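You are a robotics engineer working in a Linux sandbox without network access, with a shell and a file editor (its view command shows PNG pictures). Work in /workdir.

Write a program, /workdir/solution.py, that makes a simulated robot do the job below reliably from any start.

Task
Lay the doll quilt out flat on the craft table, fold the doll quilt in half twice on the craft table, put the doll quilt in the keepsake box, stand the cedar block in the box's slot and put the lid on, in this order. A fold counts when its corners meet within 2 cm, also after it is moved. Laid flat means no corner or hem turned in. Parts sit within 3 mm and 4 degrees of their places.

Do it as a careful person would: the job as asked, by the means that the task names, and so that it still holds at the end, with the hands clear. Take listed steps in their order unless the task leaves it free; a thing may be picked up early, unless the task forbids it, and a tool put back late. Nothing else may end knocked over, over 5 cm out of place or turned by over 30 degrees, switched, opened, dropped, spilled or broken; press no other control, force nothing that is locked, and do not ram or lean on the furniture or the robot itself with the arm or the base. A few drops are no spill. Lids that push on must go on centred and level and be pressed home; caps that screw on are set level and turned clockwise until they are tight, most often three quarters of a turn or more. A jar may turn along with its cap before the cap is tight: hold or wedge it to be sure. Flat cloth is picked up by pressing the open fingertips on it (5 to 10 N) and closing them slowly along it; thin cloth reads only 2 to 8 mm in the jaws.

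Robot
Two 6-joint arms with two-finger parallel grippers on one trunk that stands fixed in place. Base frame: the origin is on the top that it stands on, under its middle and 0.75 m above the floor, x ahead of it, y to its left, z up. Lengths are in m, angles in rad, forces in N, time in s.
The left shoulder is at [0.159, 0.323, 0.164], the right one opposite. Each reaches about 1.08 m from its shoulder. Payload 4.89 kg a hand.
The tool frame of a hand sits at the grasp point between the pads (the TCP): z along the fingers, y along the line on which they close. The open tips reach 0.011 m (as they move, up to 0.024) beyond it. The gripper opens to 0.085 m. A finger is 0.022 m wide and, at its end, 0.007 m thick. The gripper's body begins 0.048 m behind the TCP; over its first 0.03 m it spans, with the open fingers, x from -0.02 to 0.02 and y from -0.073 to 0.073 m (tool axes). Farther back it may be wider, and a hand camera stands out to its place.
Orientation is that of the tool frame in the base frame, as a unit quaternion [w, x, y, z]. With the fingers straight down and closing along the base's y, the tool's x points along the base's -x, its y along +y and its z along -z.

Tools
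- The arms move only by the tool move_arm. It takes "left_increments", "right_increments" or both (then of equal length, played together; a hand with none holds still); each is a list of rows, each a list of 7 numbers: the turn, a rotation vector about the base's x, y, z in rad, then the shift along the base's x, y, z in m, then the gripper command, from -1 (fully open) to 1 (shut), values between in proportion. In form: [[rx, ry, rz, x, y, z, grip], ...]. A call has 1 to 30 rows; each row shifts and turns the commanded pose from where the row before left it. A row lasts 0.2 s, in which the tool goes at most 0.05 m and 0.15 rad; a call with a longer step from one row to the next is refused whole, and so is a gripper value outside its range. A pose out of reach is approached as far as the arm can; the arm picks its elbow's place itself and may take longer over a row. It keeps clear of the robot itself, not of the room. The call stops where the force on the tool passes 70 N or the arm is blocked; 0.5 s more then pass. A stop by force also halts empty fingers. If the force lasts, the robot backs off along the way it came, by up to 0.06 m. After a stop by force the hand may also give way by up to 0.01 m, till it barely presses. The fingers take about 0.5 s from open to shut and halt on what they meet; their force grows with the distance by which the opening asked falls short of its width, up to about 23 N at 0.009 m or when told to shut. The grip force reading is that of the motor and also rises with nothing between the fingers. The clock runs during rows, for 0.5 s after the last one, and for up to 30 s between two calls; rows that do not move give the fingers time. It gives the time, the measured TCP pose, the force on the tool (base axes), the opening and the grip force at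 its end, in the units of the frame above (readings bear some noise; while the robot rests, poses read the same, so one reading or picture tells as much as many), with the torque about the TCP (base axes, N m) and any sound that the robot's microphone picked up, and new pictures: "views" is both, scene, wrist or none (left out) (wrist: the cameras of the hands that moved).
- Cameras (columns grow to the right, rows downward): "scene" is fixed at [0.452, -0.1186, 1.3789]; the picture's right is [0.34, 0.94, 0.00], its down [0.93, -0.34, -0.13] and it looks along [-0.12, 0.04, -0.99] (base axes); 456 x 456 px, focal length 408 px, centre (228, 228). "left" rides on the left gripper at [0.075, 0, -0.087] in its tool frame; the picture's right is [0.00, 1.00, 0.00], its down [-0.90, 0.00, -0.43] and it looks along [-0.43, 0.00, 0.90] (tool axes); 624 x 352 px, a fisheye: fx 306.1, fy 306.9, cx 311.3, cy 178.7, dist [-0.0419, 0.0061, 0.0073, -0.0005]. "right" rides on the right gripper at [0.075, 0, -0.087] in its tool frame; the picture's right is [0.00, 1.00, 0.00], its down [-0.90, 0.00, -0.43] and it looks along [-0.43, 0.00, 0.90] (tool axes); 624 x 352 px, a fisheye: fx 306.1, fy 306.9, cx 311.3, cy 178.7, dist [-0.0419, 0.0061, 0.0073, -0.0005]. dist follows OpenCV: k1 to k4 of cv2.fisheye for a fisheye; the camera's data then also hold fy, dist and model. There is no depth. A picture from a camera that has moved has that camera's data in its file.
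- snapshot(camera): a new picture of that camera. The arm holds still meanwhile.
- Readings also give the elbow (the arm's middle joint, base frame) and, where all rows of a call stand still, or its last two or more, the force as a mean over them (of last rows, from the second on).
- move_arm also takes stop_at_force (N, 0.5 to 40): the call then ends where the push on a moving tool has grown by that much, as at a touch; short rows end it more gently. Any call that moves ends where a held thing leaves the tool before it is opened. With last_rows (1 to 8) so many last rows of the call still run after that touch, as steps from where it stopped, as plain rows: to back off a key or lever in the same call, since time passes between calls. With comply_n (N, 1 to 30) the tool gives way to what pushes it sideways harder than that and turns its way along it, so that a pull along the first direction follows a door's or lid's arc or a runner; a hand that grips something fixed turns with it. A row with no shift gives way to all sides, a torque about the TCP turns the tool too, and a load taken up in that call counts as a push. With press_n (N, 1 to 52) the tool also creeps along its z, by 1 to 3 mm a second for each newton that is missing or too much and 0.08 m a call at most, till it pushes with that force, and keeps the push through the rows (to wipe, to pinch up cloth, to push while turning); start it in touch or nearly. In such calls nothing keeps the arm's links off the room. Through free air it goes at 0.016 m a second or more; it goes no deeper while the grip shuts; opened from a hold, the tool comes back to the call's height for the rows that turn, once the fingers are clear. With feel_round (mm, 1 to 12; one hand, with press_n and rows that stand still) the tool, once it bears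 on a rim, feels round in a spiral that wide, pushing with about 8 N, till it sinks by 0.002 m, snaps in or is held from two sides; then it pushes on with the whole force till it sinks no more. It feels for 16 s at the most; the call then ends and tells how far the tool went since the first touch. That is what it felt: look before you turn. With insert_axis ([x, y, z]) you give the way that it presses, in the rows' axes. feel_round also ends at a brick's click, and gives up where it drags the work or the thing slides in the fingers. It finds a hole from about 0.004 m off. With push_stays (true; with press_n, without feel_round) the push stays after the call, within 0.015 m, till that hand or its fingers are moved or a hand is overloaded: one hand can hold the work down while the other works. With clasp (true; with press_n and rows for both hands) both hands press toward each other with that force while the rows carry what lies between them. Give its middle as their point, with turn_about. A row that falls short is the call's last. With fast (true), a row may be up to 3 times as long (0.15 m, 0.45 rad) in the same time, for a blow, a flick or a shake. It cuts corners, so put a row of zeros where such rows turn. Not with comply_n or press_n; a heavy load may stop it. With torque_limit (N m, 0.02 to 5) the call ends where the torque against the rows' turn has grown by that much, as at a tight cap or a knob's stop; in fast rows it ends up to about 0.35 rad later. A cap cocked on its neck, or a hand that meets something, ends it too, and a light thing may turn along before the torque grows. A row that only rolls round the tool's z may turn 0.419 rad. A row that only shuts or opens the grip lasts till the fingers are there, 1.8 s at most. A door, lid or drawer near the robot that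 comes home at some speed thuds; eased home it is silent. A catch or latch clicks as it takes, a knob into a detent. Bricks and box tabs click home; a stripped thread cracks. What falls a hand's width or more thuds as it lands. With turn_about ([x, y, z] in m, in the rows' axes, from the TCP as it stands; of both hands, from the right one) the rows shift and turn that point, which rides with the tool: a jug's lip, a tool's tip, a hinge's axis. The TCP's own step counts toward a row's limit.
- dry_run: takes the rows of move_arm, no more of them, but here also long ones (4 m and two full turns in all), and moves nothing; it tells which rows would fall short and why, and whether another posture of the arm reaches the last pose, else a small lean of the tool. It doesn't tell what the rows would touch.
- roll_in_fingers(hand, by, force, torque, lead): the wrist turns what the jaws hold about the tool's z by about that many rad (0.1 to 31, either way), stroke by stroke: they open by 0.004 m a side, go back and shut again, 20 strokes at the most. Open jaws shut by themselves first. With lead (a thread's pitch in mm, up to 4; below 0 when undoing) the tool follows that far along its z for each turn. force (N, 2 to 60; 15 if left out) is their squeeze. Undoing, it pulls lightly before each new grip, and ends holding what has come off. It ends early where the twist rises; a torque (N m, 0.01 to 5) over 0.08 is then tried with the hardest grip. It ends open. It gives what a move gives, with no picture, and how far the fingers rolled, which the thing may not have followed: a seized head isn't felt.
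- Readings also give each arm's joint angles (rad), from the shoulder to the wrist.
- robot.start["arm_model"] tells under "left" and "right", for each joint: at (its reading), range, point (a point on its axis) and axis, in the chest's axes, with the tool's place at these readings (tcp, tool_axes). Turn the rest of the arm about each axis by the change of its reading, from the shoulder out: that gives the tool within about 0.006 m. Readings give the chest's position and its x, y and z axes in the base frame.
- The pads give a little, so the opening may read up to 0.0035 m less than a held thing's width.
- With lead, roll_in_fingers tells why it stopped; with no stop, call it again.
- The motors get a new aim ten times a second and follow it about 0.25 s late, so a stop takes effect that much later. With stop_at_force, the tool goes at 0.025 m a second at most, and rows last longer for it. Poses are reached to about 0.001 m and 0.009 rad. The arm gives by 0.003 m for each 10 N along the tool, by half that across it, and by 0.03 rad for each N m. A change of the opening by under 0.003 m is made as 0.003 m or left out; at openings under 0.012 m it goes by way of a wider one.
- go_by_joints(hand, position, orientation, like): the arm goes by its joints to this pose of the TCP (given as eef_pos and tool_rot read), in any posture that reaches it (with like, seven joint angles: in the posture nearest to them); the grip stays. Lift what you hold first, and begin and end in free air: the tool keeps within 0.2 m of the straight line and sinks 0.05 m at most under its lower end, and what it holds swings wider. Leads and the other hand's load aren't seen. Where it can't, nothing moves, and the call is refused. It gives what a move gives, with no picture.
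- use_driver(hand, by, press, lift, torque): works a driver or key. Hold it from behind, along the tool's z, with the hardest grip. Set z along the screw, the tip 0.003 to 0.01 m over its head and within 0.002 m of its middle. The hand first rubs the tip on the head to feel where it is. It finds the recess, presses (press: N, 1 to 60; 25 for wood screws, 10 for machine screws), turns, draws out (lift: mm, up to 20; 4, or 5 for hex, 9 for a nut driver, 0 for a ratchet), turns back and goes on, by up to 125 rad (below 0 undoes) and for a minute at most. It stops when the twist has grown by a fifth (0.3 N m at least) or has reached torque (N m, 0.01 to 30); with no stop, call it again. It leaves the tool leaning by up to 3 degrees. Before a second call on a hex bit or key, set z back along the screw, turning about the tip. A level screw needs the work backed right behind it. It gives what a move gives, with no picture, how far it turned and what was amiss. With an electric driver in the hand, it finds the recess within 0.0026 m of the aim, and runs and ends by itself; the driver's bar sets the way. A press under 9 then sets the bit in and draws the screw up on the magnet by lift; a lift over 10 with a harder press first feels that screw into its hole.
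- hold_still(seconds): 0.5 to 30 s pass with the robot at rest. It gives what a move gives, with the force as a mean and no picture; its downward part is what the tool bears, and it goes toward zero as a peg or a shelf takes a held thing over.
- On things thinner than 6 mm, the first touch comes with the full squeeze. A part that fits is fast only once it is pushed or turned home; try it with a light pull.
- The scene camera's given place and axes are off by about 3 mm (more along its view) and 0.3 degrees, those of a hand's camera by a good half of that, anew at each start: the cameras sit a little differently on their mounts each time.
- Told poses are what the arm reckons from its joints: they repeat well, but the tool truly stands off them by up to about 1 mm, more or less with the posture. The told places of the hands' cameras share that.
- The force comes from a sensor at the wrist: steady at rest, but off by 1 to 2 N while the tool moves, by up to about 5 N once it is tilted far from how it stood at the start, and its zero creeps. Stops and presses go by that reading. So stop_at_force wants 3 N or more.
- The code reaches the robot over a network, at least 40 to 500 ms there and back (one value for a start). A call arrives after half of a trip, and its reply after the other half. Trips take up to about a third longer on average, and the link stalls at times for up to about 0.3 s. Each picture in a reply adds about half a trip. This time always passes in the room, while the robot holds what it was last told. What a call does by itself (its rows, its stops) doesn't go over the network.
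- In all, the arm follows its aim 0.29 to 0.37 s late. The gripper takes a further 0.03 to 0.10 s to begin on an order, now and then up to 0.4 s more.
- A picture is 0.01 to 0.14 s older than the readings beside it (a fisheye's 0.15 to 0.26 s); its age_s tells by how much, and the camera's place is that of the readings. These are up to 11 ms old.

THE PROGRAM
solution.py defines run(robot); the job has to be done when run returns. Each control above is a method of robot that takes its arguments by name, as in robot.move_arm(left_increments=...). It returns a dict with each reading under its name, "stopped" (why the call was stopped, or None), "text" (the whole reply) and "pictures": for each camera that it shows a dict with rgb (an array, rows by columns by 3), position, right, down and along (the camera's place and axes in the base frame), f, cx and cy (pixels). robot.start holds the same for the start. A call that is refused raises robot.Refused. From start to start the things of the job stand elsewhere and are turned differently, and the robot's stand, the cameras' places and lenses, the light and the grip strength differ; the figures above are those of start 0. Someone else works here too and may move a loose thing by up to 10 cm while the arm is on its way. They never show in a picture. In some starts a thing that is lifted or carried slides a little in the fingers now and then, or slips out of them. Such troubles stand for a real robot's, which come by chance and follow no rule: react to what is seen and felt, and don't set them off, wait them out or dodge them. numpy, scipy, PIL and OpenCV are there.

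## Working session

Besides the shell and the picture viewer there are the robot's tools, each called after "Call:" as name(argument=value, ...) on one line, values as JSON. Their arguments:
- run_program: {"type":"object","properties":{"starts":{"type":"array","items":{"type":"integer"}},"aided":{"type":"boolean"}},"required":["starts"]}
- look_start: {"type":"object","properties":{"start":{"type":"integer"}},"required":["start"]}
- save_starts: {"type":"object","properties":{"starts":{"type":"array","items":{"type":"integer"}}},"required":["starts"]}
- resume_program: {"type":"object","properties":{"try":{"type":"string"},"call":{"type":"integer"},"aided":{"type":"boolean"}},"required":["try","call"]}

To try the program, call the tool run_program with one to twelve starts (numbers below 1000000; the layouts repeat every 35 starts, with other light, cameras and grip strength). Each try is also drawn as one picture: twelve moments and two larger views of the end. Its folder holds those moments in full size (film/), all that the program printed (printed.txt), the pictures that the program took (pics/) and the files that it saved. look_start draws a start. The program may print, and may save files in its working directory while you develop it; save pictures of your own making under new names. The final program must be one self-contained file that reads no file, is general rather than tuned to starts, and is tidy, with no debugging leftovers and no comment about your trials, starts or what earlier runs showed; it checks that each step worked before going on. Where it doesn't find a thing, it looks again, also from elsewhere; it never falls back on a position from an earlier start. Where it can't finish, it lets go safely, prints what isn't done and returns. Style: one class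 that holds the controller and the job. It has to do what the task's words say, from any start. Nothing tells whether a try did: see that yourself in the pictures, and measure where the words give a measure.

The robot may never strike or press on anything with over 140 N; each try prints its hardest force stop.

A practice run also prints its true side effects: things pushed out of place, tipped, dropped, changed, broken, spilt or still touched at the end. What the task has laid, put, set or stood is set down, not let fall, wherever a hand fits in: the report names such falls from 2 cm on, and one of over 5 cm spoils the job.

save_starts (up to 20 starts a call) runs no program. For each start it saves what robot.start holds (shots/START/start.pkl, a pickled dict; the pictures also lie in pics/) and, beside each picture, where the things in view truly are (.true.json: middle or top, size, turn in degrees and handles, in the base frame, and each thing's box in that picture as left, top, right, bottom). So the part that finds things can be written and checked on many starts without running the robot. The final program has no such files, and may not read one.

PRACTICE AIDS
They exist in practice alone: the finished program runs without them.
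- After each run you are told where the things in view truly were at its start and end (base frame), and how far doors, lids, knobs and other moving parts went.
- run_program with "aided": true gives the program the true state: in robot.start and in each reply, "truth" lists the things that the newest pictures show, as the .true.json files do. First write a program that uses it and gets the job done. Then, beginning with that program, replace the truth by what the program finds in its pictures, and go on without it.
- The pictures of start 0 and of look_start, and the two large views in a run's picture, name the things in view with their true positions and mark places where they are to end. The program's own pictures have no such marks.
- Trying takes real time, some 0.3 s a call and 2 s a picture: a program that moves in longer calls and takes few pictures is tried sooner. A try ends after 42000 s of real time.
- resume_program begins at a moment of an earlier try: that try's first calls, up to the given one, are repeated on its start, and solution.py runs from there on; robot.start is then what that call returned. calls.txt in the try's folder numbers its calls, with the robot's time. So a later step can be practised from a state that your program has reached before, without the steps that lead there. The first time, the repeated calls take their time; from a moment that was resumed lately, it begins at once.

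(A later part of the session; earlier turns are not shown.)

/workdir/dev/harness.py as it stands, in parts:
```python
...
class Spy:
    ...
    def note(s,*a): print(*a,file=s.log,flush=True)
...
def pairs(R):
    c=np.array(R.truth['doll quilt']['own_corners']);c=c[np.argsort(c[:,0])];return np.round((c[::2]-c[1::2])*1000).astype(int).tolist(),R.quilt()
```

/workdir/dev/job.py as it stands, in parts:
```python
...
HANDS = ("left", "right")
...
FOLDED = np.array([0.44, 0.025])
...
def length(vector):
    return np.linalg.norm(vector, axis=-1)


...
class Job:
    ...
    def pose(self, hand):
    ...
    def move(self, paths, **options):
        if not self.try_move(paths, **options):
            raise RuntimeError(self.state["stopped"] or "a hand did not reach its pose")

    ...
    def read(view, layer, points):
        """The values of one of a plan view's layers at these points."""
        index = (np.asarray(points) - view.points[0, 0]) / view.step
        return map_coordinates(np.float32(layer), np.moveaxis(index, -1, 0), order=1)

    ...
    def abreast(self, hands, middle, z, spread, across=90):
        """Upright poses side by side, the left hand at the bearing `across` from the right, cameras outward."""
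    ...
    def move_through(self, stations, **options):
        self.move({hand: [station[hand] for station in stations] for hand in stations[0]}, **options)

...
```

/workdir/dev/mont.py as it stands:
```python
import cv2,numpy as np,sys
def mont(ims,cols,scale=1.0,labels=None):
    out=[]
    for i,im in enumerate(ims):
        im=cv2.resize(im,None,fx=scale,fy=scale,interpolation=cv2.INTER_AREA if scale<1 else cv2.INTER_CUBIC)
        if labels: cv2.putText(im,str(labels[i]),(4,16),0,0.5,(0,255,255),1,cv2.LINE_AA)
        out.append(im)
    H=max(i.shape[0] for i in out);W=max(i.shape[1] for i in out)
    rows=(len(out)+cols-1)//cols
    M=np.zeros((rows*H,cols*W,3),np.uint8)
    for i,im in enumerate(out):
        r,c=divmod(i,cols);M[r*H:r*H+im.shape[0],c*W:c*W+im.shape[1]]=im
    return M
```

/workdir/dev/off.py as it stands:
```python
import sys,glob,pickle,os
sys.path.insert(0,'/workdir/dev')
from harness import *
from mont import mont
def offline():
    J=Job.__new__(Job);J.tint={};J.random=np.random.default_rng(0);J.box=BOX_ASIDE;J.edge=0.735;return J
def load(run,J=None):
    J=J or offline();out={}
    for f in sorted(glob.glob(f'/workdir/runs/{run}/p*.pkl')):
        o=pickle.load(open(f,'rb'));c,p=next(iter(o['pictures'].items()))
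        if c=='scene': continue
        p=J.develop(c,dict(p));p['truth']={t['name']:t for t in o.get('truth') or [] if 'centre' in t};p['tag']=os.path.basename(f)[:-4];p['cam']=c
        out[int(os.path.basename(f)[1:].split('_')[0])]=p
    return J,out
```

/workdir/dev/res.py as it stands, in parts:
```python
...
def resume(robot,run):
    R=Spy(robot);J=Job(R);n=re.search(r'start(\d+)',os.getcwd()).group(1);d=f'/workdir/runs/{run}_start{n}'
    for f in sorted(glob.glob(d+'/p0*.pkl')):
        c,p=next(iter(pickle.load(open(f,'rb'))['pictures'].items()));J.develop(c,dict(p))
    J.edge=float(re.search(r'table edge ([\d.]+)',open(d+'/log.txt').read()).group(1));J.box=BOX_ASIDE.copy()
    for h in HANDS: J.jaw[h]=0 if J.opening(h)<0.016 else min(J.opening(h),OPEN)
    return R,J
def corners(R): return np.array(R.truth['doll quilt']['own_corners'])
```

```bash
cd /workdir && cat src/40_find_rigid.py src/60_rigid_steps.py
```

```text
    # ------------------------------------------------------------------ finding box, lid and block

    def match_outline(self, picture, z, spot):
        """The rough place of the box's or the lid's outline near the spot, or None."""
        points = self.grid(spot, 0.44, 0.005)
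        wood = self.wood(self.sample(picture, points, z)) * (points[..., 0] > 0.12)
        offsets = self.grid((0, 0), 0.23, 0.005)
        best, score = None, 0.4
        for yaw in range(0, 180, 5):
            beyond = gap(np.array([0, 0, yaw]), offsets)
            inner, outer = (beyond < 0) & (beyond > -0.03), (beyond > 0) & (beyond < 0.02)
            match = cv2.filter2D(wood, -1, inner / inner.sum() - outer / outer.sum(),
                                 borderType=cv2.BORDER_CONSTANT)
            match[length(points - spot[:2]) > 0.25] = 0
            if match.max() > score:
                best, score = np.array([*points.reshape(-1, 2)[match.argmax()], yaw]), match.max()
        return best

    def fit_outline(self, picture, z, place):
        """Fits the outline's four edges; gives the place and the share of the edges that agree."""
        normals = np.repeat([(1, 0), (-1, 0), (0, 1), (0, -1)], 20, 0)
        tangents = normals[:, ::-1] * [-1, 1]
        edge = (normals + tangents * np.tile(np.linspace(-0.9, 0.9, 20), 4)[:, None]) * BOX_HALF
        model = np.column_stack([normals, (tangents * -edge).sum(1), np.ones(len(edge))])
        for reach in (0.02, 0.008):
            across = np.arange(-reach, reach, 0.0005)
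            points = (edge[:, None, None] + normals[:, None, None] * across[:, None, None]
                      + tangents[:, None, None] * np.linspace(-0.005, 0.005, 7)[:, None])
            colour = self.sample(picture, placed(place, points), z).mean(2)
            profile = np.clip(colour[..., 0] + colour[..., 1], -0.05, 0.35)
            slope = cv2.GaussianBlur(-np.gradient(profile, axis=1), (13, 1), 2.5)
            found = across[slope.argmax(1)]
            fit = least_squares(lambda p: model @ p - found, np.zeros(4), loss="cauchy", f_scale=0.001)
            place = np.array([*placed(place, fit.x[:2]), place[2] + np.degrees(fit.x[2])])
        self.dev_grow = fit.x[3]
        return place, np.mean((np.abs(fit.fun) < 0.002) & (slope.max(1) > 0.005)) * (abs(fit.x[3]) < 0.006)

    def has_knob(self, picture, z, place):
        ring = unit(np.arange(0, 360, 15))[None]
        knob, beside, around = (self.sample(picture, place[:2] + ring * radius, z + KNOB)[0]
                                for radius in (0.009, 0.026, 0.07))
        return (np.median(beside, 0) - np.median(knob, 0))[:2].sum() > 0.1 and np.mean(self.wood(around) > 0.3) > 0.7

    def toward_slot(self, picture, box):
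        """The empty box's place, with the yaw chosen so that the slot lies on its +y side."""
        points = self.grid((0, SLOT_OFFSET), (0.036, 0.007), 0.001)

        def crossings(place):
            shade = np.median(self.sample(picture, placed(place, points), SLOT_Z)[..., 2], 1)
            return np.sum((shade[2:] - shade[:-2]) ** 2)

        return max(box, box + [0, 0, 180], key=crossings)

    def find(self, hand, spot, lid, z, exact=False):
        """The place of the lid or the box whose outline lies at height z, looked for about the spot.

        An exact place is the mean of two views half a turn apart, in which the errors of the
        camera's mounting cancel.
        """
        for step in ((0, 0), (0.06, -0.12), (0.06, 0.12), (0, 0)):
            aim, spin = np.asarray(spot[:2]) + step, None
            for _ in range(3):
                picture = self.look(hand, aim, z + 0.4, spin)
                place = self.match_outline(picture, z, aim)
                if place is None:
                    break
                place, share = self.fit_outline(picture, z, place)
                if share > 0.6 and length(place[:2] - aim) < 0.07 and self.has_knob(picture, z, place) == lid:
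                    if len(spot) > 2:
                        place[2] = spot[2] + wrap(place[2] - spot[2], 180)
                    elif not lid:
                        place = self.toward_slot(picture, place)
                    if not exact:
                        return place
                    views = [self.fit_outline(self.look(hand, place, z + 0.36, place[2] + turn), z, place)
                             for turn in (0, 180)]
                    if min(share for _, share in views) > 0.6:
                        return np.mean([place for place, _ in views], 0)
                aim, spin = place[:2], self.spin_for(hand, place, place[2], 180)
        raise RuntimeError("the %s was not found" % ("lid" if lid else "box"))

    def find_box(self, exact=False):
        self.box = self.find("right", self.box, False, RIM_Z, exact)

    def find_lid(self, exact=False):
        self.lid = self.find("left", self.lid, True, LID_Z, exact)

    def find_knob(self, hand, spot):
        """The top of the lid's knob, which also tells where a lid is that does not lie flat."""
        pictures = [self.look(hand, spot[:2] + 0.07 * unit(turn), 0.38) for turn in (0, 120, 240)]
        points, levels = self.grid(spot, 0.22, 0.002), np.arange(0.04, 0.115, 0.004)
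        radius = length(self.grid((0, 0), 0.04, 0.002))
        knob, around = radius < 0.013, (radius > 0.018) & (radius < 0.04)
        match = np.array([np.min([cv2.filter2D(self.sample(picture, points, z)[..., :2].sum(-1), -1,
                                               around / around.sum() - knob / knob.sum())
                                  for picture in pictures], 0) for z in levels])
        if match.max() < 0.1:
            raise RuntimeError("the lid's knob was not found")
        level, row, column = np.unravel_index(match.argmax(), match.shape)
        return np.array([*points[row, column], levels[level]])

    def block_pixels(self, picture, spot, within):
        """The pixels of the cedar-coloured patch of the block's size nearest to the spot, or None."""
        scale = length(picture["position"] - [*spot[:2], 0.03]) / picture["f"]
        red, blue, bright = np.moveaxis(picture["colour"], -1, 0)
        glare = np.clip((picture["rgb"][..., 0] - 235.0) / 15, 0, 1)
        cedar = (np.minimum(red - 0.04, red + blue / 2) > 0.11 - 0.11 * glare) & (blue < 0.08)
        # Against the box or the lid, the block shows only by being lighter than the wood around it.
        wood = np.zeros(red.shape, np.float32)
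        for place, z in ((self.lid, 0), (self.lid, LID_Z), (self.box, 0), (self.box, RIM_Z)):
            points = placed(place, self.grid((0, 0), BOX_HALF + 0.003, 0.002)).reshape(-1, 2)
            pixels = self.project(picture, np.insert(points, 2, z, 1)).astype(np.int32)
            cv2.polylines(wood, pixels[:, None, None].repeat(2, 1), False, 1, 5)
        wood *= (red > -0.02) & (blue < 0.08)
        glow = np.maximum(red + 0.6 * bright - 0.3 * blue, -0.2)
        usual = cv2.GaussianBlur(np.dstack([glow * wood, wood]), (0, 0), 0.035 / scale)
        cedar &= (wood == 0) | (glow > usual[..., 0] / (usual[..., 1] + 1e-6) + 0.13)
        count, labels, stats, middles = cv2.connectedComponentsWithStats(cv2.erode(np.uint8(cedar), np.ones((4, 4))))
        area = stats[:, cv2.CC_STAT_AREA] * scale ** 2
        off = length(middles - self.project(picture, np.array([*spot[:2], 0.03]))) * scale
        fitting = [i for i in range(1, count) if 0.0002 < area[i] < 0.005 and off[i] < within]
        if not fitting:
            return None
        # The patch is grown through glare and shade up to the next edge.
        away = cv2.distanceTransform(np.uint8(labels != min(fitting, key=off.__getitem__)), cv2.DIST_L2, 3)
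        unsure = (away < 4) | (away * scale < 0.035) & ((glare > 0.3) & (red + blue > -0.12) | (wood > 0))
        seeds = np.where(away == 0, 1, np.where(unsure, 0, 2)).astype(np.int32)
        return np.argwhere(cv2.watershed(np.ascontiguousarray(picture["rgb"]), seeds) == 1)[:, ::-1]

    def fit_block(self, views, spot):
        """The block's middle and axes (length, thickness, height) that match its outline in all views."""
        corners = BLOCK / 2 * np.array([(i, j, k) for i in (-1, 1) for j in (-1, 1) for k in (-1, 1)])
        directions = unit(np.arange(0, 360, 15)).T
        extents = [(pixels @ directions).max(0) for _, pixels in views]
        ground = 0.012 if max(gap(self.box, spot) < 0, gap(self.lid, spot) < 0) else 0.0

        def middle(p):
            rise = np.hypot(Rotation.from_rotvec(p[2:5]).as_matrix()[2], 0.05)
            return np.array([*p[:2] * 0.1, ground + rise @ BLOCK / 2])

        def misfit(p):
            points = middle(p) + Rotation.from_rotvec(p[2:5]).apply(corners)
            return np.concatenate([((self.project(picture, points) + p[6:]) @ directions).max(0) + p[5] - extent
                                   for (picture, _), extent in zip(views, extents)])

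        guesses = [Rotation.from_euler("ZXY", [yaw, *tip], degrees=True).as_rotvec()
                   for yaw in range(0, 180, 45) for tip in ((0, 0), (90, 0), (0, 90))]
        fit = min((least_squares(misfit, [*spot * 10, *guess, 0, 0, 0], loss="soft_l1", max_nfev=40)
                   for guess in guesses), key=lambda fit: fit.cost)
        fit = least_squares(misfit, fit.x, loss="cauchy", max_nfev=40)
        self.dev_fit = np.median(np.abs(fit.fun)), *fit.x[5:]
        if np.median(np.abs(fit.fun)) > 2 or abs(fit.x[5]) > 6:
            return None
        return middle(fit.x), Rotation.from_rotvec(fit.x[2:5]).as_matrix()

    def measure_block(self, hand, spot):
        """The block's middle and axes from views round the spot, or None."""
        views = []
        for turn in (-135, -45, 45, 135):
            self.travel({hand: [*spot, 0.19, self.heading(hand, spot) + turn, 0, 0]}, jaw=OPEN)
            picture = self.snap(hand)
            pixels = self.block_pixels(picture, spot, 0.04)
            if pixels is not None:
                views.append((picture, pixels))
        return self.fit_block(views, spot) if len(views) > 1 else None

    def find_block(self):
        """The hand that reaches the block, and the block's middle and axes."""
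        for hand, place in (("left", (0.6, 0.38)), ("right", HANDOVER), ("right", self.box[:2]),
                            ("left", (0.5, 0.25)), ("right", (0.3, -0.15))):
            picture = self.look(hand, place, 0.42)
            pixels = self.block_pixels(picture, place, 0.25)
            if pixels is not None:
                points = self.grid(place, 0.35, 0.003).reshape(-1, 2)
                off = length(self.project(picture, np.insert(points, 2, 0.025, 1)) - pixels.mean(0))
                spot = points[off.argmin()]
                nearer = "left" if spot[1] > HANDOVER[1] + 0.05 else "right"
                if nearer != hand:
                    self.park(hand)
                hand = nearer
                block = self.measure_block(hand, spot)
                if block is not None:
                    return hand, block
            self.park(hand)
        raise RuntimeError("the cedar block was not found")

    def block_is_slotted(self):
        """Whether a light face of the block's size hides the slot, which is dark when empty."""
        self.find_box()
        picture = self.look("right", placed(self.box, (0, SLOT_OFFSET)), 0.3)
        top, *beside = (np.median(self.sample(picture, placed(self.box, self.grid(
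            (x, SLOT_OFFSET), (0.018, 0.004), 0.002)), FLOOR_Z + BLOCK[2]) @ [1, 0, 1]) for x in (0, -0.055, 0.055))
        self.robot.note("slotted", top - np.mean(beside), top, np.array(beside))
        return top > np.mean(beside) + 0.13
    # ------------------------------------------------------------------ box, lid and block

    def slide_box(self, goal):
        """Takes the box by a long wall and slides it to the goal."""
        for _ in range(5):
            self.find_box()
            turn = wrap(goal[2] - self.box[2], 180)
            if length(goal[:2] - self.box[:2]) < 0.015 and abs(turn) < 5:
                return
            outward = self.box[2] + (180 if abs(wrap(self.box[2] + turn / 2)) > 90 else 0)
            spin = self.spin_for("right", self.box, outward + 90 + turn / 2, 180) - turn / 2
            path = [[*(self.box[:2] + (goal[:2] - self.box[:2]) * min(1, 2 * t)
                       + unit(outward + turn * t) * (BOX_HALF[0] - 0.004)), RIM_Z - 0.004, spin + turn * t, 0, 0]
                    for t in np.linspace(0, 1, 9)]
            self.travel({"right": np.add(path[0], [0, 0, 0.04, 0, 0, 0])}, jaw=0.035)
            if not self.touch("right", 0.04, force=8):
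                self.grip(["right"], 0)
                if 0.004 < self.opening("right") < 0.014:
                    self.try_move({"right": path[1:]}, speed=0.06)
                    self.box = np.array([*goal[:2], self.box[2] + turn])
                self.grip(["right"], 0.035)
            self.move({"right": self.shifted("right", z=0.08)})
        raise RuntimeError("the box could not be slid to its place")

    def make_room(self):
        """Moves the box, and the lid if need be, off the part of the table on which the quilt is spread."""
        self.slide_box(BOX_ASIDE)
        self.park("right")
        self.robot.tag = 'lid'
        self.find_lid()
        if placed(self.lid, BOX_HALF * [(1, 1), (1, -1), (-1, 1), (-1, -1)])[:, 1].min() < WORK[1] + 0.225:
            turn = wrap(-self.lid[2], 90)
            self.take_knob("left", [*self.lid[:2], LID_Z + KNOB], self.heading("left", self.lid))
            self.lay_lid("left", LID_ASIDE, turn, 0.1)
            self.find_lid()

    def set_down(self, hand, depth, width):
        """Lowers what the hand holds till it is borne, lets go and draws back."""
        if not self.touch(hand, depth):
            raise RuntimeError("nothing bore what was being set down")
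        self.release(hand, width)

    def release(self, hand, width):
        self.grip([hand], width)
        self.move({hand: self.shifted(hand, *attitude(*self.pose(hand)[3:])[:, 2] * -0.07)}, speed=0.1)

    def take_block(self, hand, middle, axes):
        """Grips the block, and gives the lean at which it then stands upright."""
        axes = axes * np.copysign(1, axes[2])
        top = axes[2].argmax()
        across = 1 if top == 0 else 0
        spin = self.spin_for(hand, middle, bearing(axes[:, across]) + 90, 180)
        lean = unit(bearing(axes[:, top])) * np.degrees(np.arccos(min(axes[2, top], 1)))
        lean *= length(lean) > 9 and gap(self.box, middle) > 0
        if top != 2:
            middle, lean = middle - 0.003 * axes[:, top], lean - 20 * unit(spin)
        pose = self.tip_at(middle[:2], middle[2], spin, lean, BLOCK[across])
        above = pose - [*attitude(*pose[3:])[:, 2] * 0.035, 0, 0, 0]
        self.travel({hand: above}, height=0.13, jaw=BLOCK[across] + 0.018)
        self.try_move({hand: pose}, stop_at_force=5)
        if self.pose(hand)[2] > pose[2] + 0.008:
            raise RuntimeError("the fingers met something over the block")
        self.grip([hand], 0)
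        if abs(self.opening(hand) - BLOCK[across]) > 0.004:
            raise RuntimeError("the cedar block is not in the fingers")
        return 0 if top == 2 else 70

    def stand_block(self, hand, lean, height):
        """Stands the held block upright where both hands reach it."""
        width = self.opening(hand)
        spin = 18 * SIDE[hand]
        goal = self.tip_at(HANDOVER, BLOCK[2] / 2 + 0.014, spin, lean * unit(spin), width)
        self.travel({hand: goal}, height=height, speed=0.12)
        self.set_down(hand, 0.03, width + 0.02)

    def put_block(self):
        """Stands the cedar block in the box's slot."""
        if self.block_is_slotted():
            return
        self.park("right")
        hand, block = self.find_block()
        self.robot.note('block', block[0], block[1][2], np.round(self.dev_fit, 1))
        if hand == "left" or abs(block[1][2, 2]) < 0.98 or gap(self.box, block[0]) < 0.05:
            self.stand_block(hand, self.take_block(hand, *block), 0.095 if hand == "left" else 0.125)
            self.park(hand)
            block = self.measure_block("right", HANDOVER)
            if block is None or abs(block[1][2, 2]) < 0.98:
                raise RuntimeError("the cedar block does not stand where it was set down")
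        self.find_box(exact=True)
        self.take_block("right", *block)
        z = self.pose("right")[2] + FLOOR_Z
        slot = placed(self.box, (0, SLOT_OFFSET))
        spin = self.spin_for("right", slot, self.box[2] + 90, 180)
        self.travel({"right": [*slot, z + 0.065, spin, 0, 0]}, height=z + 0.075, speed=0.1, wait=2)
        borne = self.touch("right", 0.07)
        self.robot.note('touch', self.pose("right")[2] - z)
        if 0.008 < self.pose("right")[2] - z < 0.03:
            self.play({"right": [(self.pose("right"), 0)] * 3}, press_n=8, feel_round=5)
            self.robot.note('felt', self.pose("right")[2] - z)
        if self.pose("right")[2] - z > 0.008 or not borne:
            self.stand_block("right", 0, 0.125)
            raise RuntimeError("the cedar block did not go into the slot")
        self.release("right", BLOCK[0] + 0.012)
        if not self.block_is_slotted():
            raise RuntimeError("the cedar block is not in the slot")

    def take_knob(self, hand, top, spin):
        """Takes the lid by its knob, whose top is at this point."""
        self.travel({hand: [*top[:2], top[2] + 0.035, spin, 0, 0]}, jaw=0.05)
        self.touch(hand, 0.039, force=8)
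        if self.pose(hand)[2] > top[2] + 0.013:
            raise RuntimeError("the fingers met something over the lid")
        self.grip([hand], 0)
        if not 0.02 < self.opening(hand) < 0.04:
            raise RuntimeError("the lid's knob is not in the fingers")

    def carry_lid(self, hand, goal, height):
        try:
            self.travel({hand: goal}, height=height, speed=0.1, wait=2)
        finally:
            self.lid = self.pose(hand)[:2]

    def lay_lid(self, hand, point, turn, height):
        """Carries the held lid to this point of the table, turning it on the way, and lays it down."""
        self.carry_lid(hand, [*point[:2], LID_Z + KNOB + 0.02, self.pose(hand)[3] + turn, 0, 0], height)
        self.set_down(hand, 0.035, 0.05)
        self.park(hand)

    def free_lid(self):
        """Lays a lid that has come to rest against the box, or askew on it, flat on the table."""
        hand = "left" if self.lid[1] > 0.1 else "right"
        top = self.find_knob(hand, self.lid)
        self.take_knob(hand, top, self.spin_for(hand, top, bearing(self.box[:2] - top[:2]) + 90, 180))
        self.lay_lid(hand, (0.36, max(0.28, self.box[1] + 0.42)), 0, 0.17)

    def seat_lid(self, z, spin):
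        """Dips one corner of the held lid into the box, pushes it against both walls and levels it."""
        first, second = (np.array([*unit(spin + turn), 0, 0, 0, 0]) for turn in (45, 135))
        over = np.array([*self.box[:2], z + 0.024, spin, *2 * unit(spin + 90)])
        self.carry_lid("left", over - 0.003 * (first + second), z + 0.035)
        self.touch("left", 0.022)
        pose = self.pose("left")
        self.try_move({"left": [pose + 0.009 * first, pose + 0.009 * (first + second)]}, speed=0.008, wait=2)
        pose = self.pose("left") - 0.002 * (first + second)
        self.try_move({"left": [*pose[:2], pose[2] - 0.009, spin, 0, 0]}, speed=0.008, wait=2)
        self.try_move({"left": self.shifted("left", z=0.002)}, wait=2)
        self.release("left", 0.05)

    def put_lid(self):
        """Sets the lid on the box."""
        try:
            self.find_lid(exact=True)
        except RuntimeError:
            self.park("left")
            self.free_lid()
            self.find_lid(exact=True)
        self.park("left")
        self.find_box(exact=True)
        self.park("right")
        rest, turn = self.lid, wrap(self.box[2] - self.lid[2], 180)
        middle = self.heading("left", (self.lid + self.box) / 2) - turn / 2
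        spin = middle + wrap(self.lid[2] + 45 - middle, 90)
        self.take_knob("left", [*self.lid[:2], LID_Z + KNOB], spin)
        self.seat_lid(self.pose("left")[2] + LID_RISE, spin + turn)
        self.grip(["left"], 0)
        self.touch("left", 0.06, force=8)
        top = self.pose("left")[:3] - [0, 0, self.overhang(0) + 0.001]
        self.robot.note("knob", top * 1000, self.wrench("left")[0])
        self.move({"left": self.shifted("left", z=0.03)})
        rise = top[2] - (LID_Z + LID_RISE + KNOB)
        if rise > 0.002:
            self.take_knob("left", top, spin + turn)
            self.lay_lid("left", rest, -turn, top[2] + 0.025)
        if abs(rise) > 0.002:
            raise RuntimeError("the lid is not home on the box")
```

```bash
cd /workdir && ls dev && cat dev/res.py dev/full.py dev/bench1.py dev/final.py dev/build.py; cat dev/spy.py 2>/dev/null
```

```text
__pycache__
base.py
bench1.py
blocksets.pkl
build.py
core.py
corner.py
corner2.py
counter
crop.py
crops.py
data.py
draw.py
exp.py
final.py
first.py
flatres.pkl
flatsets.pkl
fold1.py
fold2.py
foldsets.pkl
full.py
grid.py
harness.py
job.py
lay_box.py
layouts.pkl
lidtest.py
mont.py
multi.py
off.py
old_40_silhouette.txt
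old_50_trace.txt
old_flat.txt
pics.py
pinch.py
plan.py
plan2.py
planv.py
res.py
seq.py
show.py
surveys.py
t_bench.py
t_bias.py
t_block.py
t_block2.py
t_block3.py
t_checks.py
t_crease.py
t_fit.py
t_flare.py
t_flat.py
t_flat2.py
t_flat3.py
t_folded.py
t_half.py
t_kink.py
t_offy.py
t_pinch.py
t_quant.py
t_raise.py
t_red.py
t_rigid.py
t_shear.py
t_short.py
t_tip.py
tintrun
transfer.py
zoom.py
from harness import *
import os,glob,re
def resume(robot,run):
    R=Spy(robot);J=Job(R);n=re.search(r'start(\d+)',os.getcwd()).group(1);d=f'/workdir/runs/{run}_start{n}'
    for f in sorted(glob.glob(d+'/p0*.pkl')):
        c,p=next(iter(pickle.load(open(f,'rb'))['pictures'].items()));J.develop(c,dict(p))
    J.edge=float(re.search(r'table edge ([\d.]+)',open(d+'/log.txt').read()).group(1));J.box=BOX_ASIDE.copy()
    for h in HANDS: J.jaw[h]=0 if J.opening(h)<0.016 else min(J.opening(h),OPEN)
    return R,J
def corners(R): return np.array(R.truth['doll quilt']['own_corners'])
import sys,os;sys.path.insert(0,'/workdir/dev')
from harness import *
FORCE=()
@guarded
def run(robot):
    R=Spy(robot,2300);J=Job(R)
    R.note(os.getcwd())
    if any(os.getcwd().endswith(f'start{n}') for n in FORCE):
        real=J.pack_quilt;n=[0]
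        def twice():
            n[0]+=1;real()
            if n[0]==1: raise RuntimeError('forced')
        J.pack_quilt=twice
    J.work()
    R.note('END',J.state['clock'],*[(k,R.truth[k]['centre'],R.truth[k]['yaw'],R.truth[k]['tilt']) for k in ('keepsake box','cedar block','keepsake box lid') if k in R.truth])
from res import *
def bench(robot,run,pinch,ks=(0,3,-3,6,-6,9,-9),axes=(90,180)):
    R,J=resume(robot,run);rng=np.random.default_rng(1);R.snapshot(camera='left');out=[]
    def geo(a):
        c=corners(R)[:,:2];u=unit(a-90);o=np.argsort(c@u);n,f=c[o[:2]],c[o[2:]]
        n,f=(p[np.argsort(p@unit(a))] for p in (n,f));d=unit(bearing(n[1]-n[0]+f[1]-f[0]))
        return n,f,(f.mean(0)-n.mean(0))@d
    for a in axes:
        if a!=90: J.park(*HANDS)
        for k in ks:
            n,f,s0=geo(a);e=(n+f)/2
            if k: 
                h,g=(f,n) if k>0 else (n,f);e=h+unit(bearing(g.mean(0)-h.mean(0)))*(12-abs(k))*0.37/24
            j=rng.uniform(-.002,.002,3)
            poses=J.abreast(HANDS,e.mean(0)+j[:2],0,0.33+j[2],a+wrap(bearing(e[1]-e[0])-a))
            try: pinch(J,poses)
            except RuntimeError as x: R.note(x)
            J.try_move({h:J.shifted(h,z=0.03) for h in HANDS},speed=0.1,wait=1)
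            R.tag=f'{a}_{k}';R.snapshot(camera='left');R.snapshot(camera='right')
            out.append(f"{(geo(a)[2]-s0)*1000:.0f}({J.opening('left')*1e4:.0f},{J.opening('right')*1e4:.0f})")
            J.try_move({h:J.shifted(h,z=-0.032) for h in HANDS},speed=0.05)
            J.play({h:[(J.pose(h),w) for w in (0,0,0,0.015,0.025,0.035,0.045,0.05)] for h in HANDS},press_n=4)
            J.try_move({h:J.shifted(h,z=0.03) for h in HANDS});R.tag='up';R.snapshot(camera='left')
    print(*out)
def make(width,force,together,rows=7):
    def pinch(J,poses):
        J.travel({h:[*p[:2],0.032,*p[3:]] for h,p in poses.items()},jaw=width,height=0.05 if J.pose('left')[2]<0.1 else 0.16)
        for group in ([HANDS] if together else [['left'],['right']]):
            for h in group: J.touch(h,0.04)
            J.play({h:[(J.pose(h),w) for w in (*np.linspace(width,0,rows),0,0)] for h in group},press_n=force)
            J.try_move({h:J.shifted(h,z=0.004) for h in group})
    return pinch
import re,subprocess,sys,ast
subprocess.run([sys.executable,'/workdir/dev/build.py'])
s=open('/workdir/dev/job.py').read()
s=re.sub(r"    def dev_\w+\(.*?\n(?=    def |    # ---)", "", s, flags=re.S)
s='\n'.join(l for l in s.split('\n') if not re.search(r"self\.robot\.(note|keep|tag)|self\.dev_",l))
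s=s.rstrip()+'\n\n\ndef run(robot):\n    Job(robot).work()\n'
ast.parse(s)
assert 'truth' not in s and 'dev_' not in s and 'open(' not in s
open('/workdir/solution.py','w').write(s)
print(len(s.split('\n')),'lines; longest',max(map(len,s.split('\n'))))
import glob
open('/workdir/dev/job.py','w').write('\n'.join(open(f).read() for f in sorted(glob.glob('/workdir/src/*.py'))))
```

```bash
cd /workdir && cat dev/harness.py; cat runs/109_start83/log.txt | cut -c1-260 | head -60; sed -n 160,215p runs/109_start83/calls.txt | cut -c1-160
```

```text
import sys,pickle,time;sys.path.insert(0,'/workdir/dev')
from job import *
import job
np.set_printoptions(precision=3,suppress=True,linewidth=200)
def variant():
    f='/workdir/dev/counter';n=int(open(f).read());open(f,'w').write(str(n+1));return n
class Spy:
    def __init__(s,r,cap=3000): s.cap=cap;s.r=r;s.start=r.start;s.Refused=r.Refused;s.truth={};s.n=0;s.tag='';s.log=open('log.txt','w')
    def note(s,*a): print(*a,file=s.log,flush=True)
    def quilt(s):
        q=s.truth.get('doll quilt')
        return q and (q['lies_open'],q['top_z'])
    def keep(s,o): pickle.dump(o,open(f'k{s.n:02d}.pkl','wb'))
    def __getattr__(s,name):
        def f(**k):
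            o=getattr(s.r,name)(**k)
            if o.get('clock',0)>s.cap: raise TimeoutError('time cap')
            for t in o.get('truth') or []:
                if 'centre' in t: s.truth[t['name']]=t
            if name=='snapshot':
                s.n+=1;pickle.dump(o,open(f'p{s.n:02d}_{s.tag}.pkl','wb'))
            for l in o['text'].split('\n'):
                if 'reach' in l or 'sound' in l or 'heard' in l: s.note('   !',s.n,s.tag,l[:160])
            if o.get('stopped') and 'as was asked' not in o['stopped']: s.note('   stopped',s.n,s.tag,o['stopped'][:120])
            return o
        return f
def err(J,name,place,period=180):
    t=J.robot.truth.get(name)
    return t and np.round([*(place[:2]-t['centre'][:2])*1000,wrap(place[2]-t['yaw'],period)],1)
def st(J,h): return f"{h[0]} {J.pose(h)} f{J.state[h+'_wrist_force']} t{J.state[h+'_torque']} w{J.opening(h)}"

def guarded(f):
    import traceback
    def run(robot):
        try: f(robot)
        except Exception as e: print('EXC',repr(e)[:150],[f'{x.name}:{x.lineno}' for x in traceback.extract_tb(e.__traceback__)][-5:])
    return run
def clear_quilt(J):
    c=J.robot.truth['doll quilt']['centre'];J.travel({'right':[c[0],c[1],0.07,90,0,0]},jaw=OPEN);J.touch('right',0.045,6);J.grip(['right'],0)
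    J.try_move({'right':[[c[0],c[1],0.12,90,0,0],[0.25,-0.05,0.12,90,0,0],[0.2,-0.1,0.06,90,0,0]]});J.grip(['right'],OPEN);J.park('right')
def spread(R):
    c=np.array(R.truth['doll quilt']['own_corners']);return round(length(c[:,None]-c).max()*1000),np.round((c-c.mean(0))*1000).astype(int).tolist(),R.quilt()
def pairs(R):
    c=np.array(R.truth['doll quilt']['own_corners']);c=c[np.argsort(c[:,0])];return np.round((c[::2]-c[1::2])*1000).astype(int).tolist(),R.quilt()
/workdir/runs/109_start83
  table edge 0.6856 [ 1.6 -0.3  0. ]
  edge {'right': [-1.7, 2.2, 8.3, 4.2]}
  pinched {'right': 0.0024}
  spread 0.12
laid 8 130.6 (0.48, 0.061) corners 0 open 0.49 toward 1
  edge {'left': [-1.6, 2.5, 8.8, 9.4], 'right': [-1.8, 2.0, 8.6, 9.1]}
  pinched {'left': 0.0027, 'right': 0.0033}
  spread 0.2119015101409143
laid 12 203.2 (0.73, 0.034) corners 1 open 0.71 toward -1
  edge {'left': [-1.8, 3.8, 10.0, 0.1], 'right': [-3.2, 1.9, 9.5, 10.4]}
  pinched {'left': 0.0123, 'right': 0.0024}
  edge {'left': [-1.0, 3.6, 9.4, 0.6]}
  pinched {'left': 0.0045}
  spread 0.27350007312613284
laid 17 289.7 (0.87, 0.02) corners 2 open 0.84 toward 1
  edge {'left': [-2.8, 2.2, 10.8, 10.4], 'right': [-2.5, 1.4, 11.0, 10.0]}
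  pinched {'left': 0.0021, 'right': 0.0027}
  spread 0.33340073485221955
laid 21 364.7 (0.99, 0.018) corners 3 open 1.01 toward -1
  dragged True {'left': array([-1.2, -0.2,  4.5]), 'right': array([-1.7,  0.1,  4.9])}
smoothed 22 393.9 (1.0, 0.016) [5. 4. 6. 1.]
  across 90.84528005897972 [0.    0.    0.686 0.   ]
  top pinched {'left': 0.0024, 'right': 0.0024}
  spread 0.33976218153290694
FOLD half 26 461.9 true 33 excess [13.  5.] bare 8 whole 0.93 tip 8 corners [[251, 115, 1], [273, 90, 1], [626, 111, 1], [623, 115, 1]]
  edge {'right': [-2.5, 2.6, 8.1, 6.0]}
  pinched {'right': 0.0027}
  far corner [0.625 0.115] [0.627 0.105] 91.39692717739284
    raised 28 tips [625, 115, 104] [595, -26, 84] w 0.0705 0.0027 f [ 0.6 -0.1  0. ] [ 0.9  1.6 -0.4] corners [253, 113, 1] [275, 89, 1] [629, 104, 1] [627, 105, 2]
    shut 30 tips [590, 100, 16] [595, -26, 84] w 0.0024 0.0027 f [ 1.6 -1.  -2.1] [ 1.   1.8 -0.8] corners [254, 112, 1] [276, 88, 1] [607, 128, 31] [612, 123, 37]
    apex 31 tips [359, 90, 66] [356, -42, 68] w 0.0024 0.0027 f [ 0.6 -1.3 -0.3] [ 1.5  2.4 -0.3] corners [254, 112, 1] [277, 87, 1] [357, 118, 90] [356, 114, 96]
  corner [0.255 0.112]
    down 34 tips [287, 85, 16] [284, -47, 18] w 0.0027 0.0027 f [ 1.6 -1.3  3.6] [ 1.3  2.3 -0.1] corners [246, 110, 1] [269, 87, 1] [277, 113, 39] [274, 109, 42]
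    off 36 tips [256, 86, 135] [283, -78, 136] w 0.0399 0.0399 f [ 0.6 -0.7  0.5] [ 1.   1.3 -0.8] corners [245, 110, 1] [269, 87, 1] [255, 112, 7] [246, 105, 7]
FOLD quarter 39 549.0 true 33 excess [5. 5.] bare 13 whole 0.93 tip 9 corners [[0, 0, 1], [24, -23, 1], [10, 2, 7], [1, -5, 7]]
  dragged True {'left': array([-1.7, -1. ,  6.5]), 'right': array([-1.6,  0.5,  5.6])}
    dragged 40 tips [667, 95, 53] [666, -45, 52] w 0.0 0.0 f [ 0.3 -0.8 -1. ] [ 0.3 -0.2 -0.4] corners [529, 118, 1] [552, 95, 1] [539, 120, 8] [530, 114, 8]
    up 41 tips [658, 95, 35] [657, -45, 35] w 0.0852 0.0852 f [ 1.4 -0.8 -1.7] [ 0.3 -0.8 -1.4] corners [528, 118, 1] [552, 95, 1] [539, 120, 8] [529, 114, 8]
    shut 43 tips [691, 94, 9] [690, -44, 8] w 0.0057 0.006 f [-1.1 -0.4  3.4] [-0.5 -1.3  0.6] corners [534, 121, 1] [557, 97, 1] [549, 125, 9] [536, 116, 9]
    hang 44 tips [540, 94, 258] [540, -45, 259] w 0.0048 0.0039 f [-0.2 -3.  -0.6] [ 0.2  1.7 -0.9] corners [562, 116, 108] [570, 98, 121] [539, 125, 119] [533, 114, 103]
    before 45 tips [352, -258, 260] [348, -397, 260] w 0.0048 0.0039 f [ 1.2 -2.1 -1. ] [0.9 2.1 0. ] corners [377, -236, 111] [382, -254, 123] [354, -226, 121] [348, -237, 105]
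    down 47 tips [577, -263, 26] [574, -403, 23] w 0.0051 0.0039 f [-0.4 -3.2  4.2] [-0.1  1.8  0.5] corners [436, -230, 9] [443, -231, 7] [449, -223, 11] [432, -234, 13]
    off 49 tips [608, -263, 142] [605, -404, 141] w 0.03 0.03 f [ 0.7 -1.  -1.1] [-0.2 -0.4 -0.3] corners [437, -230, 9] [443, -231, 7] [449, -224, 11] [433, -234, 13]
FOLD boxed 51 622.4 true 19 excess [8. 8.] bare 15 whole 0.89 tip 10 corners [[0, 0, 7], [-6, 1, 9], [6, 7, 11], [-10, -3, 13]]
slotted -0.02542144525796175 -0.21112172678112984 [-0.023 -0.348]
block [0.658 0.417 0.027] [ 0.199 -0.076  0.977] [ 0.4 -1.5  0.5 -1.8]
touch -0.0006999999999999992
slotted 0.34948294004425406 0.21105815842747688 [ 0.027 -0.304]
knob [ 484.8   -259.6    100.617] [ 0.  -0.6  0.7]
END 891.0 ('keepsake box', [0.483, -0.258, 0.032], -72.0, 0) ('cedar block', [0.599, -0.221, 0.028], 108.0, 0) ('keepsake box lid', [0.484, -0.258, 0.079], -73.0, 0)
160 364.7 s hold_still
161 364.8 s snapshot
162 373.1 s move_arm
163 375.0 s move_arm
164 376.9 s move_arm
165 378.1 s move_arm
166 380.3 s move_arm
167 381.5 s move_arm
168 386.1 s move_arm
169 392.7 s move_arm
170 393.9 s hold_still
171 394.0 s snapshot
172 396.5 s move_arm
173 397.7 s hold_still
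174 397.8 s snapshot
175 404.4 s move_arm
176 405.5 s hold_still
177 405.6 s snapshot
178 410.2 s move_arm
179 412.1 s move_arm
180 414.8 s move_arm
181 415.8 s move_arm
182 417.8 s move_arm
183 421.6 s move_arm
184 422.6 s move_arm
185 423.9 s move_arm
186 425.5 s move_arm
187 432.1 s move_arm
188 436.9 s move_arm
189 438.3 s move_arm
190 439.7 s move_arm
191 441.5 s move_arm
192 443.0 s move_arm
193 449.0 s move_arm
194 453.0 s move_arm
195 454.1 s hold_still
196 454.2 s snapshot
197 460.8 s move_arm
198 461.9 s hold_still
199 462.1 s snapshot
200 466.8 s move_arm
201 468.4 s move_arm
202 470.9 s move_arm
203 472.3 s move_arm
204 473.8 s move_arm
205 475.8 s move_arm
206 482.7 s move_arm
207 483.9 s move_arm
208 485.6 s move_arm
209 487.0 s move_arm
210 488.2 s hold_still
211 488.3 s snapshot
212 488.5 s snapshot
213 491.4 s move_arm
214 495.4 s move_arm
215 498.7 s move_arm
```

```bash
cd /workdir && cat dev/multi.py dev/t_kink.py
```

```text
import sys,glob,pickle,os
sys.path.insert(0,'/workdir/dev')
from mont import *
# multi.py cols scale RUN:ids ...
ims=[];lab=[]
for a in sys.argv[3:]:
    run,ids=a.split(':');d='/workdir/runs/'+run.replace('_','_start')
    fs={int(os.path.basename(f)[1:].split('_')[0]):f for f in glob.glob(d+'/p*.pkl')}
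    for n in ids.split(','):
        o=pickle.load(open(fs[int(n)],'rb'));c,p=next(iter(o['pictures'].items()))
        ims.append(p['rgb'][:,:,::-1].copy());lab.append(run+' '+os.path.basename(fs[int(n)])[:-4]+' '+c[0])
cv2.imwrite('/workdir/viz/a.png',mont(ims,int(sys.argv[1]),float(sys.argv[2]),lab))
import sys;sys.path.insert(0,'/workdir/dev')
from off import *
import glob,re,os
for run in sys.argv[1:]:
  for d in sorted(glob.glob(f'/workdir/runs/{run}_start*')):
    J,P=load(os.path.basename(d));log=open(d+'/log.txt').read()
    pin=re.findall(r"^  pinched (.*)",log,re.M)
    print('==',d[14:])
    for f in sorted(glob.glob(d+'/k*.pkl'),key=lambda f:int(os.path.basename(f)[1:-4]))[:5]:
        n=int(os.path.basename(f)[1:-4]);holds,toward=pickle.load(open(f,'rb'))
        c=np.array(P[n]['truth']['doll quilt']['own_corners'])
        s=''
        for h,(p,o,sp) in holds.items():
            dd=length(c[:,:2]-p);k=dd.argmin();s+=f' {h[0]}: c{k} {dd[k]*1000:.0f}mm z{c[k,2]*1000:.0f}'
        print('  ',n,'open',P[n]['truth']['doll quilt']['lies_open'],'z',np.round(c[:,2]*1000).astype(int),'t',toward,s)
```

```bash
cd /workdir && python dev/build.py && echo 0 > dev/counter && cat > dev/lay1.py <<'EOF'
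import sys,os;sys.path.insert(0,'/workdir/dev')
from res import *
V={'base':(((0,0.215),(0.07,0.18),(0.15,0.125),(0.25,0.04),(0.28,0.031)),0.12),
   'shallow':(((0,0.195),(0.05,0.189),(0.11,0.181),(0.16,0.167),(0.21,0.134),(0.25,0.084),(0.28,0.031)),0.12),
   'shallow2':(((-0.06,0.197),(0.0,0.189),(0.06,0.181),(0.11,0.167),(0.17,0.134),(0.22,0.084),(0.26,0.04),(0.28,0.031)),0.12),
   'quick':(((-0.06,0.197),(0.0,0.189),(0.06,0.181),(0.11,0.167),(0.17,0.134),(0.22,0.084),(0.26,0.04),(0.28,0.031)),0.24),
   }
def mm(R): return np.round(corners(R)*1000).astype(int).tolist()
def lay(R,J,name,spread,stepwise=False):
    path,speed=V[name];goal=FOLDED+[0,0.2]
    st=[J.abreast(HANDS,goal-[0,a],z,spread,180) for a,z in path]
    if stepwise:
        for s,p in zip(st,path):
            J.move(s,speed=speed);R.tag=f'{name}{p[1]*1000:.0f}';R.snapshot(camera='left');R.note(p,mm(R))
    else: J.move_through(st,speed=speed)
    R.tag=name;R.snapshot(camera='left');print(name,pairs(R),mm(R))
def up(R,J,spread):
    goal=FOLDED+[0,0.2]
    J.move_through([J.abreast(HANDS,goal-[0,a],z,spread,180) for a,z in ((0.2,0.15),(0.12,0.22),(0,0.24))],speed=0.12,wait=3)
    R.tag='hang';R.snapshot(camera='left');print('hang',mm(R))
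def trial(robot,run,names,stepwise=False):
    R,J=resume(robot,run);R.tag='hang';R.snapshot(camera='left');print('hang',mm(R))
    spread=length((J.pose('left')-J.pose('right'))[:2])
    for i,n in enumerate(names):
        if i: up(R,J,spread)
        lay(R,J,n,spread,stepwise)
EOF
cat > solution.py <<'EOF'
import sys;sys.path.insert(0,'/workdir/dev')
from lay1 import *
@guarded
def run(robot): trial(robot,'109',['shallow2','shallow','quick','base'])
EOF
```

```text
(no output)
```

Call:
resume_program(try="runs/109_start83", call=187, aided=true)

```text
start 83: the program ran to its end; ended at 435 s after 3 calls; force stops 0; side effects: doll quilt is still touched; picture: runs/115_start83/film.png
truly, at the start (base frame, m): doll quilt middle [0.363, 0.107, 0.02], its own corners [[0.38, 0.079, 0.001], [0.453, 0.16, 0.001], [0.383, 0.196, 0.001], [0.276, -0.023, 0.002]], 27% lying open; craft table top [0.29, 0.1, 0.0], turned 90.0 degrees; keepsake box top [0.466, -0.269, 0.006], turned -75.0 degrees; keepsake box middle [0.484, -0.264, 0.032], turned -75.0 degrees; cedar block middle [0.657, 0.418, 0.027], turned 13.0 degrees; keepsake box lid middle [0.358, 0.497, 0.022], turned -114.0 degrees
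truly, at the end (base frame, m): doll quilt middle [0.44, 0.251, 0.13], its own corners [[0.258, 0.244, 0.04], [0.26, 0.241, 0.041], [0.629, 0.245, 0.047], [0.627, 0.246, 0.05]], 6% lying open; craft table top [0.29, 0.1, 0.0], turned 90.0 degrees; keepsake box top [0.519, -0.332, 0.006], turned -2.0 degrees; keepsake box middle [0.52, -0.313, 0.032], turned -2.0 degrees; cedar block middle [0.657, 0.418, 0.027], turned 13.0 degrees; keepsake box lid middle [0.358, 0.497, 0.022], turned -114.0 degrees; cedar block board middle [0.609, 0.405, 0.004], turned 80.0 degrees
hang [[258, 209, 77], [258, 206, 78], [626, 224, 75], [624, 224, 78]]
EXC RuntimeError('a hand did not reach its pose') ['run:4', 'trial:26', 'lay:15', 'move_through:819', 'move:169']
```

```bash
cd /workdir && python - <<'EOF'
s=open('dev/lay1.py').read()
s=s.replace("""   'shallow2':(((-0.06,0.197),(0.0,0.189),(0.06,0.181),(0.11,0.167),(0.17,0.134),(0.22,0.084),(0.26,0.04),(0.28,0.031)),0.12),
   'quick':(((-0.06,0.197),(0.0,0.189),(0.06,0.181),(0.11,0.167),(0.17,0.134),(0.22,0.084),(0.26,0.04),(0.28,0.031)),0.24),
""","""   'quick':(((0,0.2),(0.045,0.192),(0.11,0.181),(0.16,0.167),(0.21,0.134),(0.25,0.084),(0.28,0.031)),0.24),
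""")
open('dev/lay1.py','w').write(s)
EOF
cat > solution.py <<'EOF'
import sys;sys.path.insert(0,'/workdir/dev')
from lay1 import *
@guarded
def run(robot): trial(robot,'109',['shallow','quick','base'])
EOF
```

```text
(no output)
```

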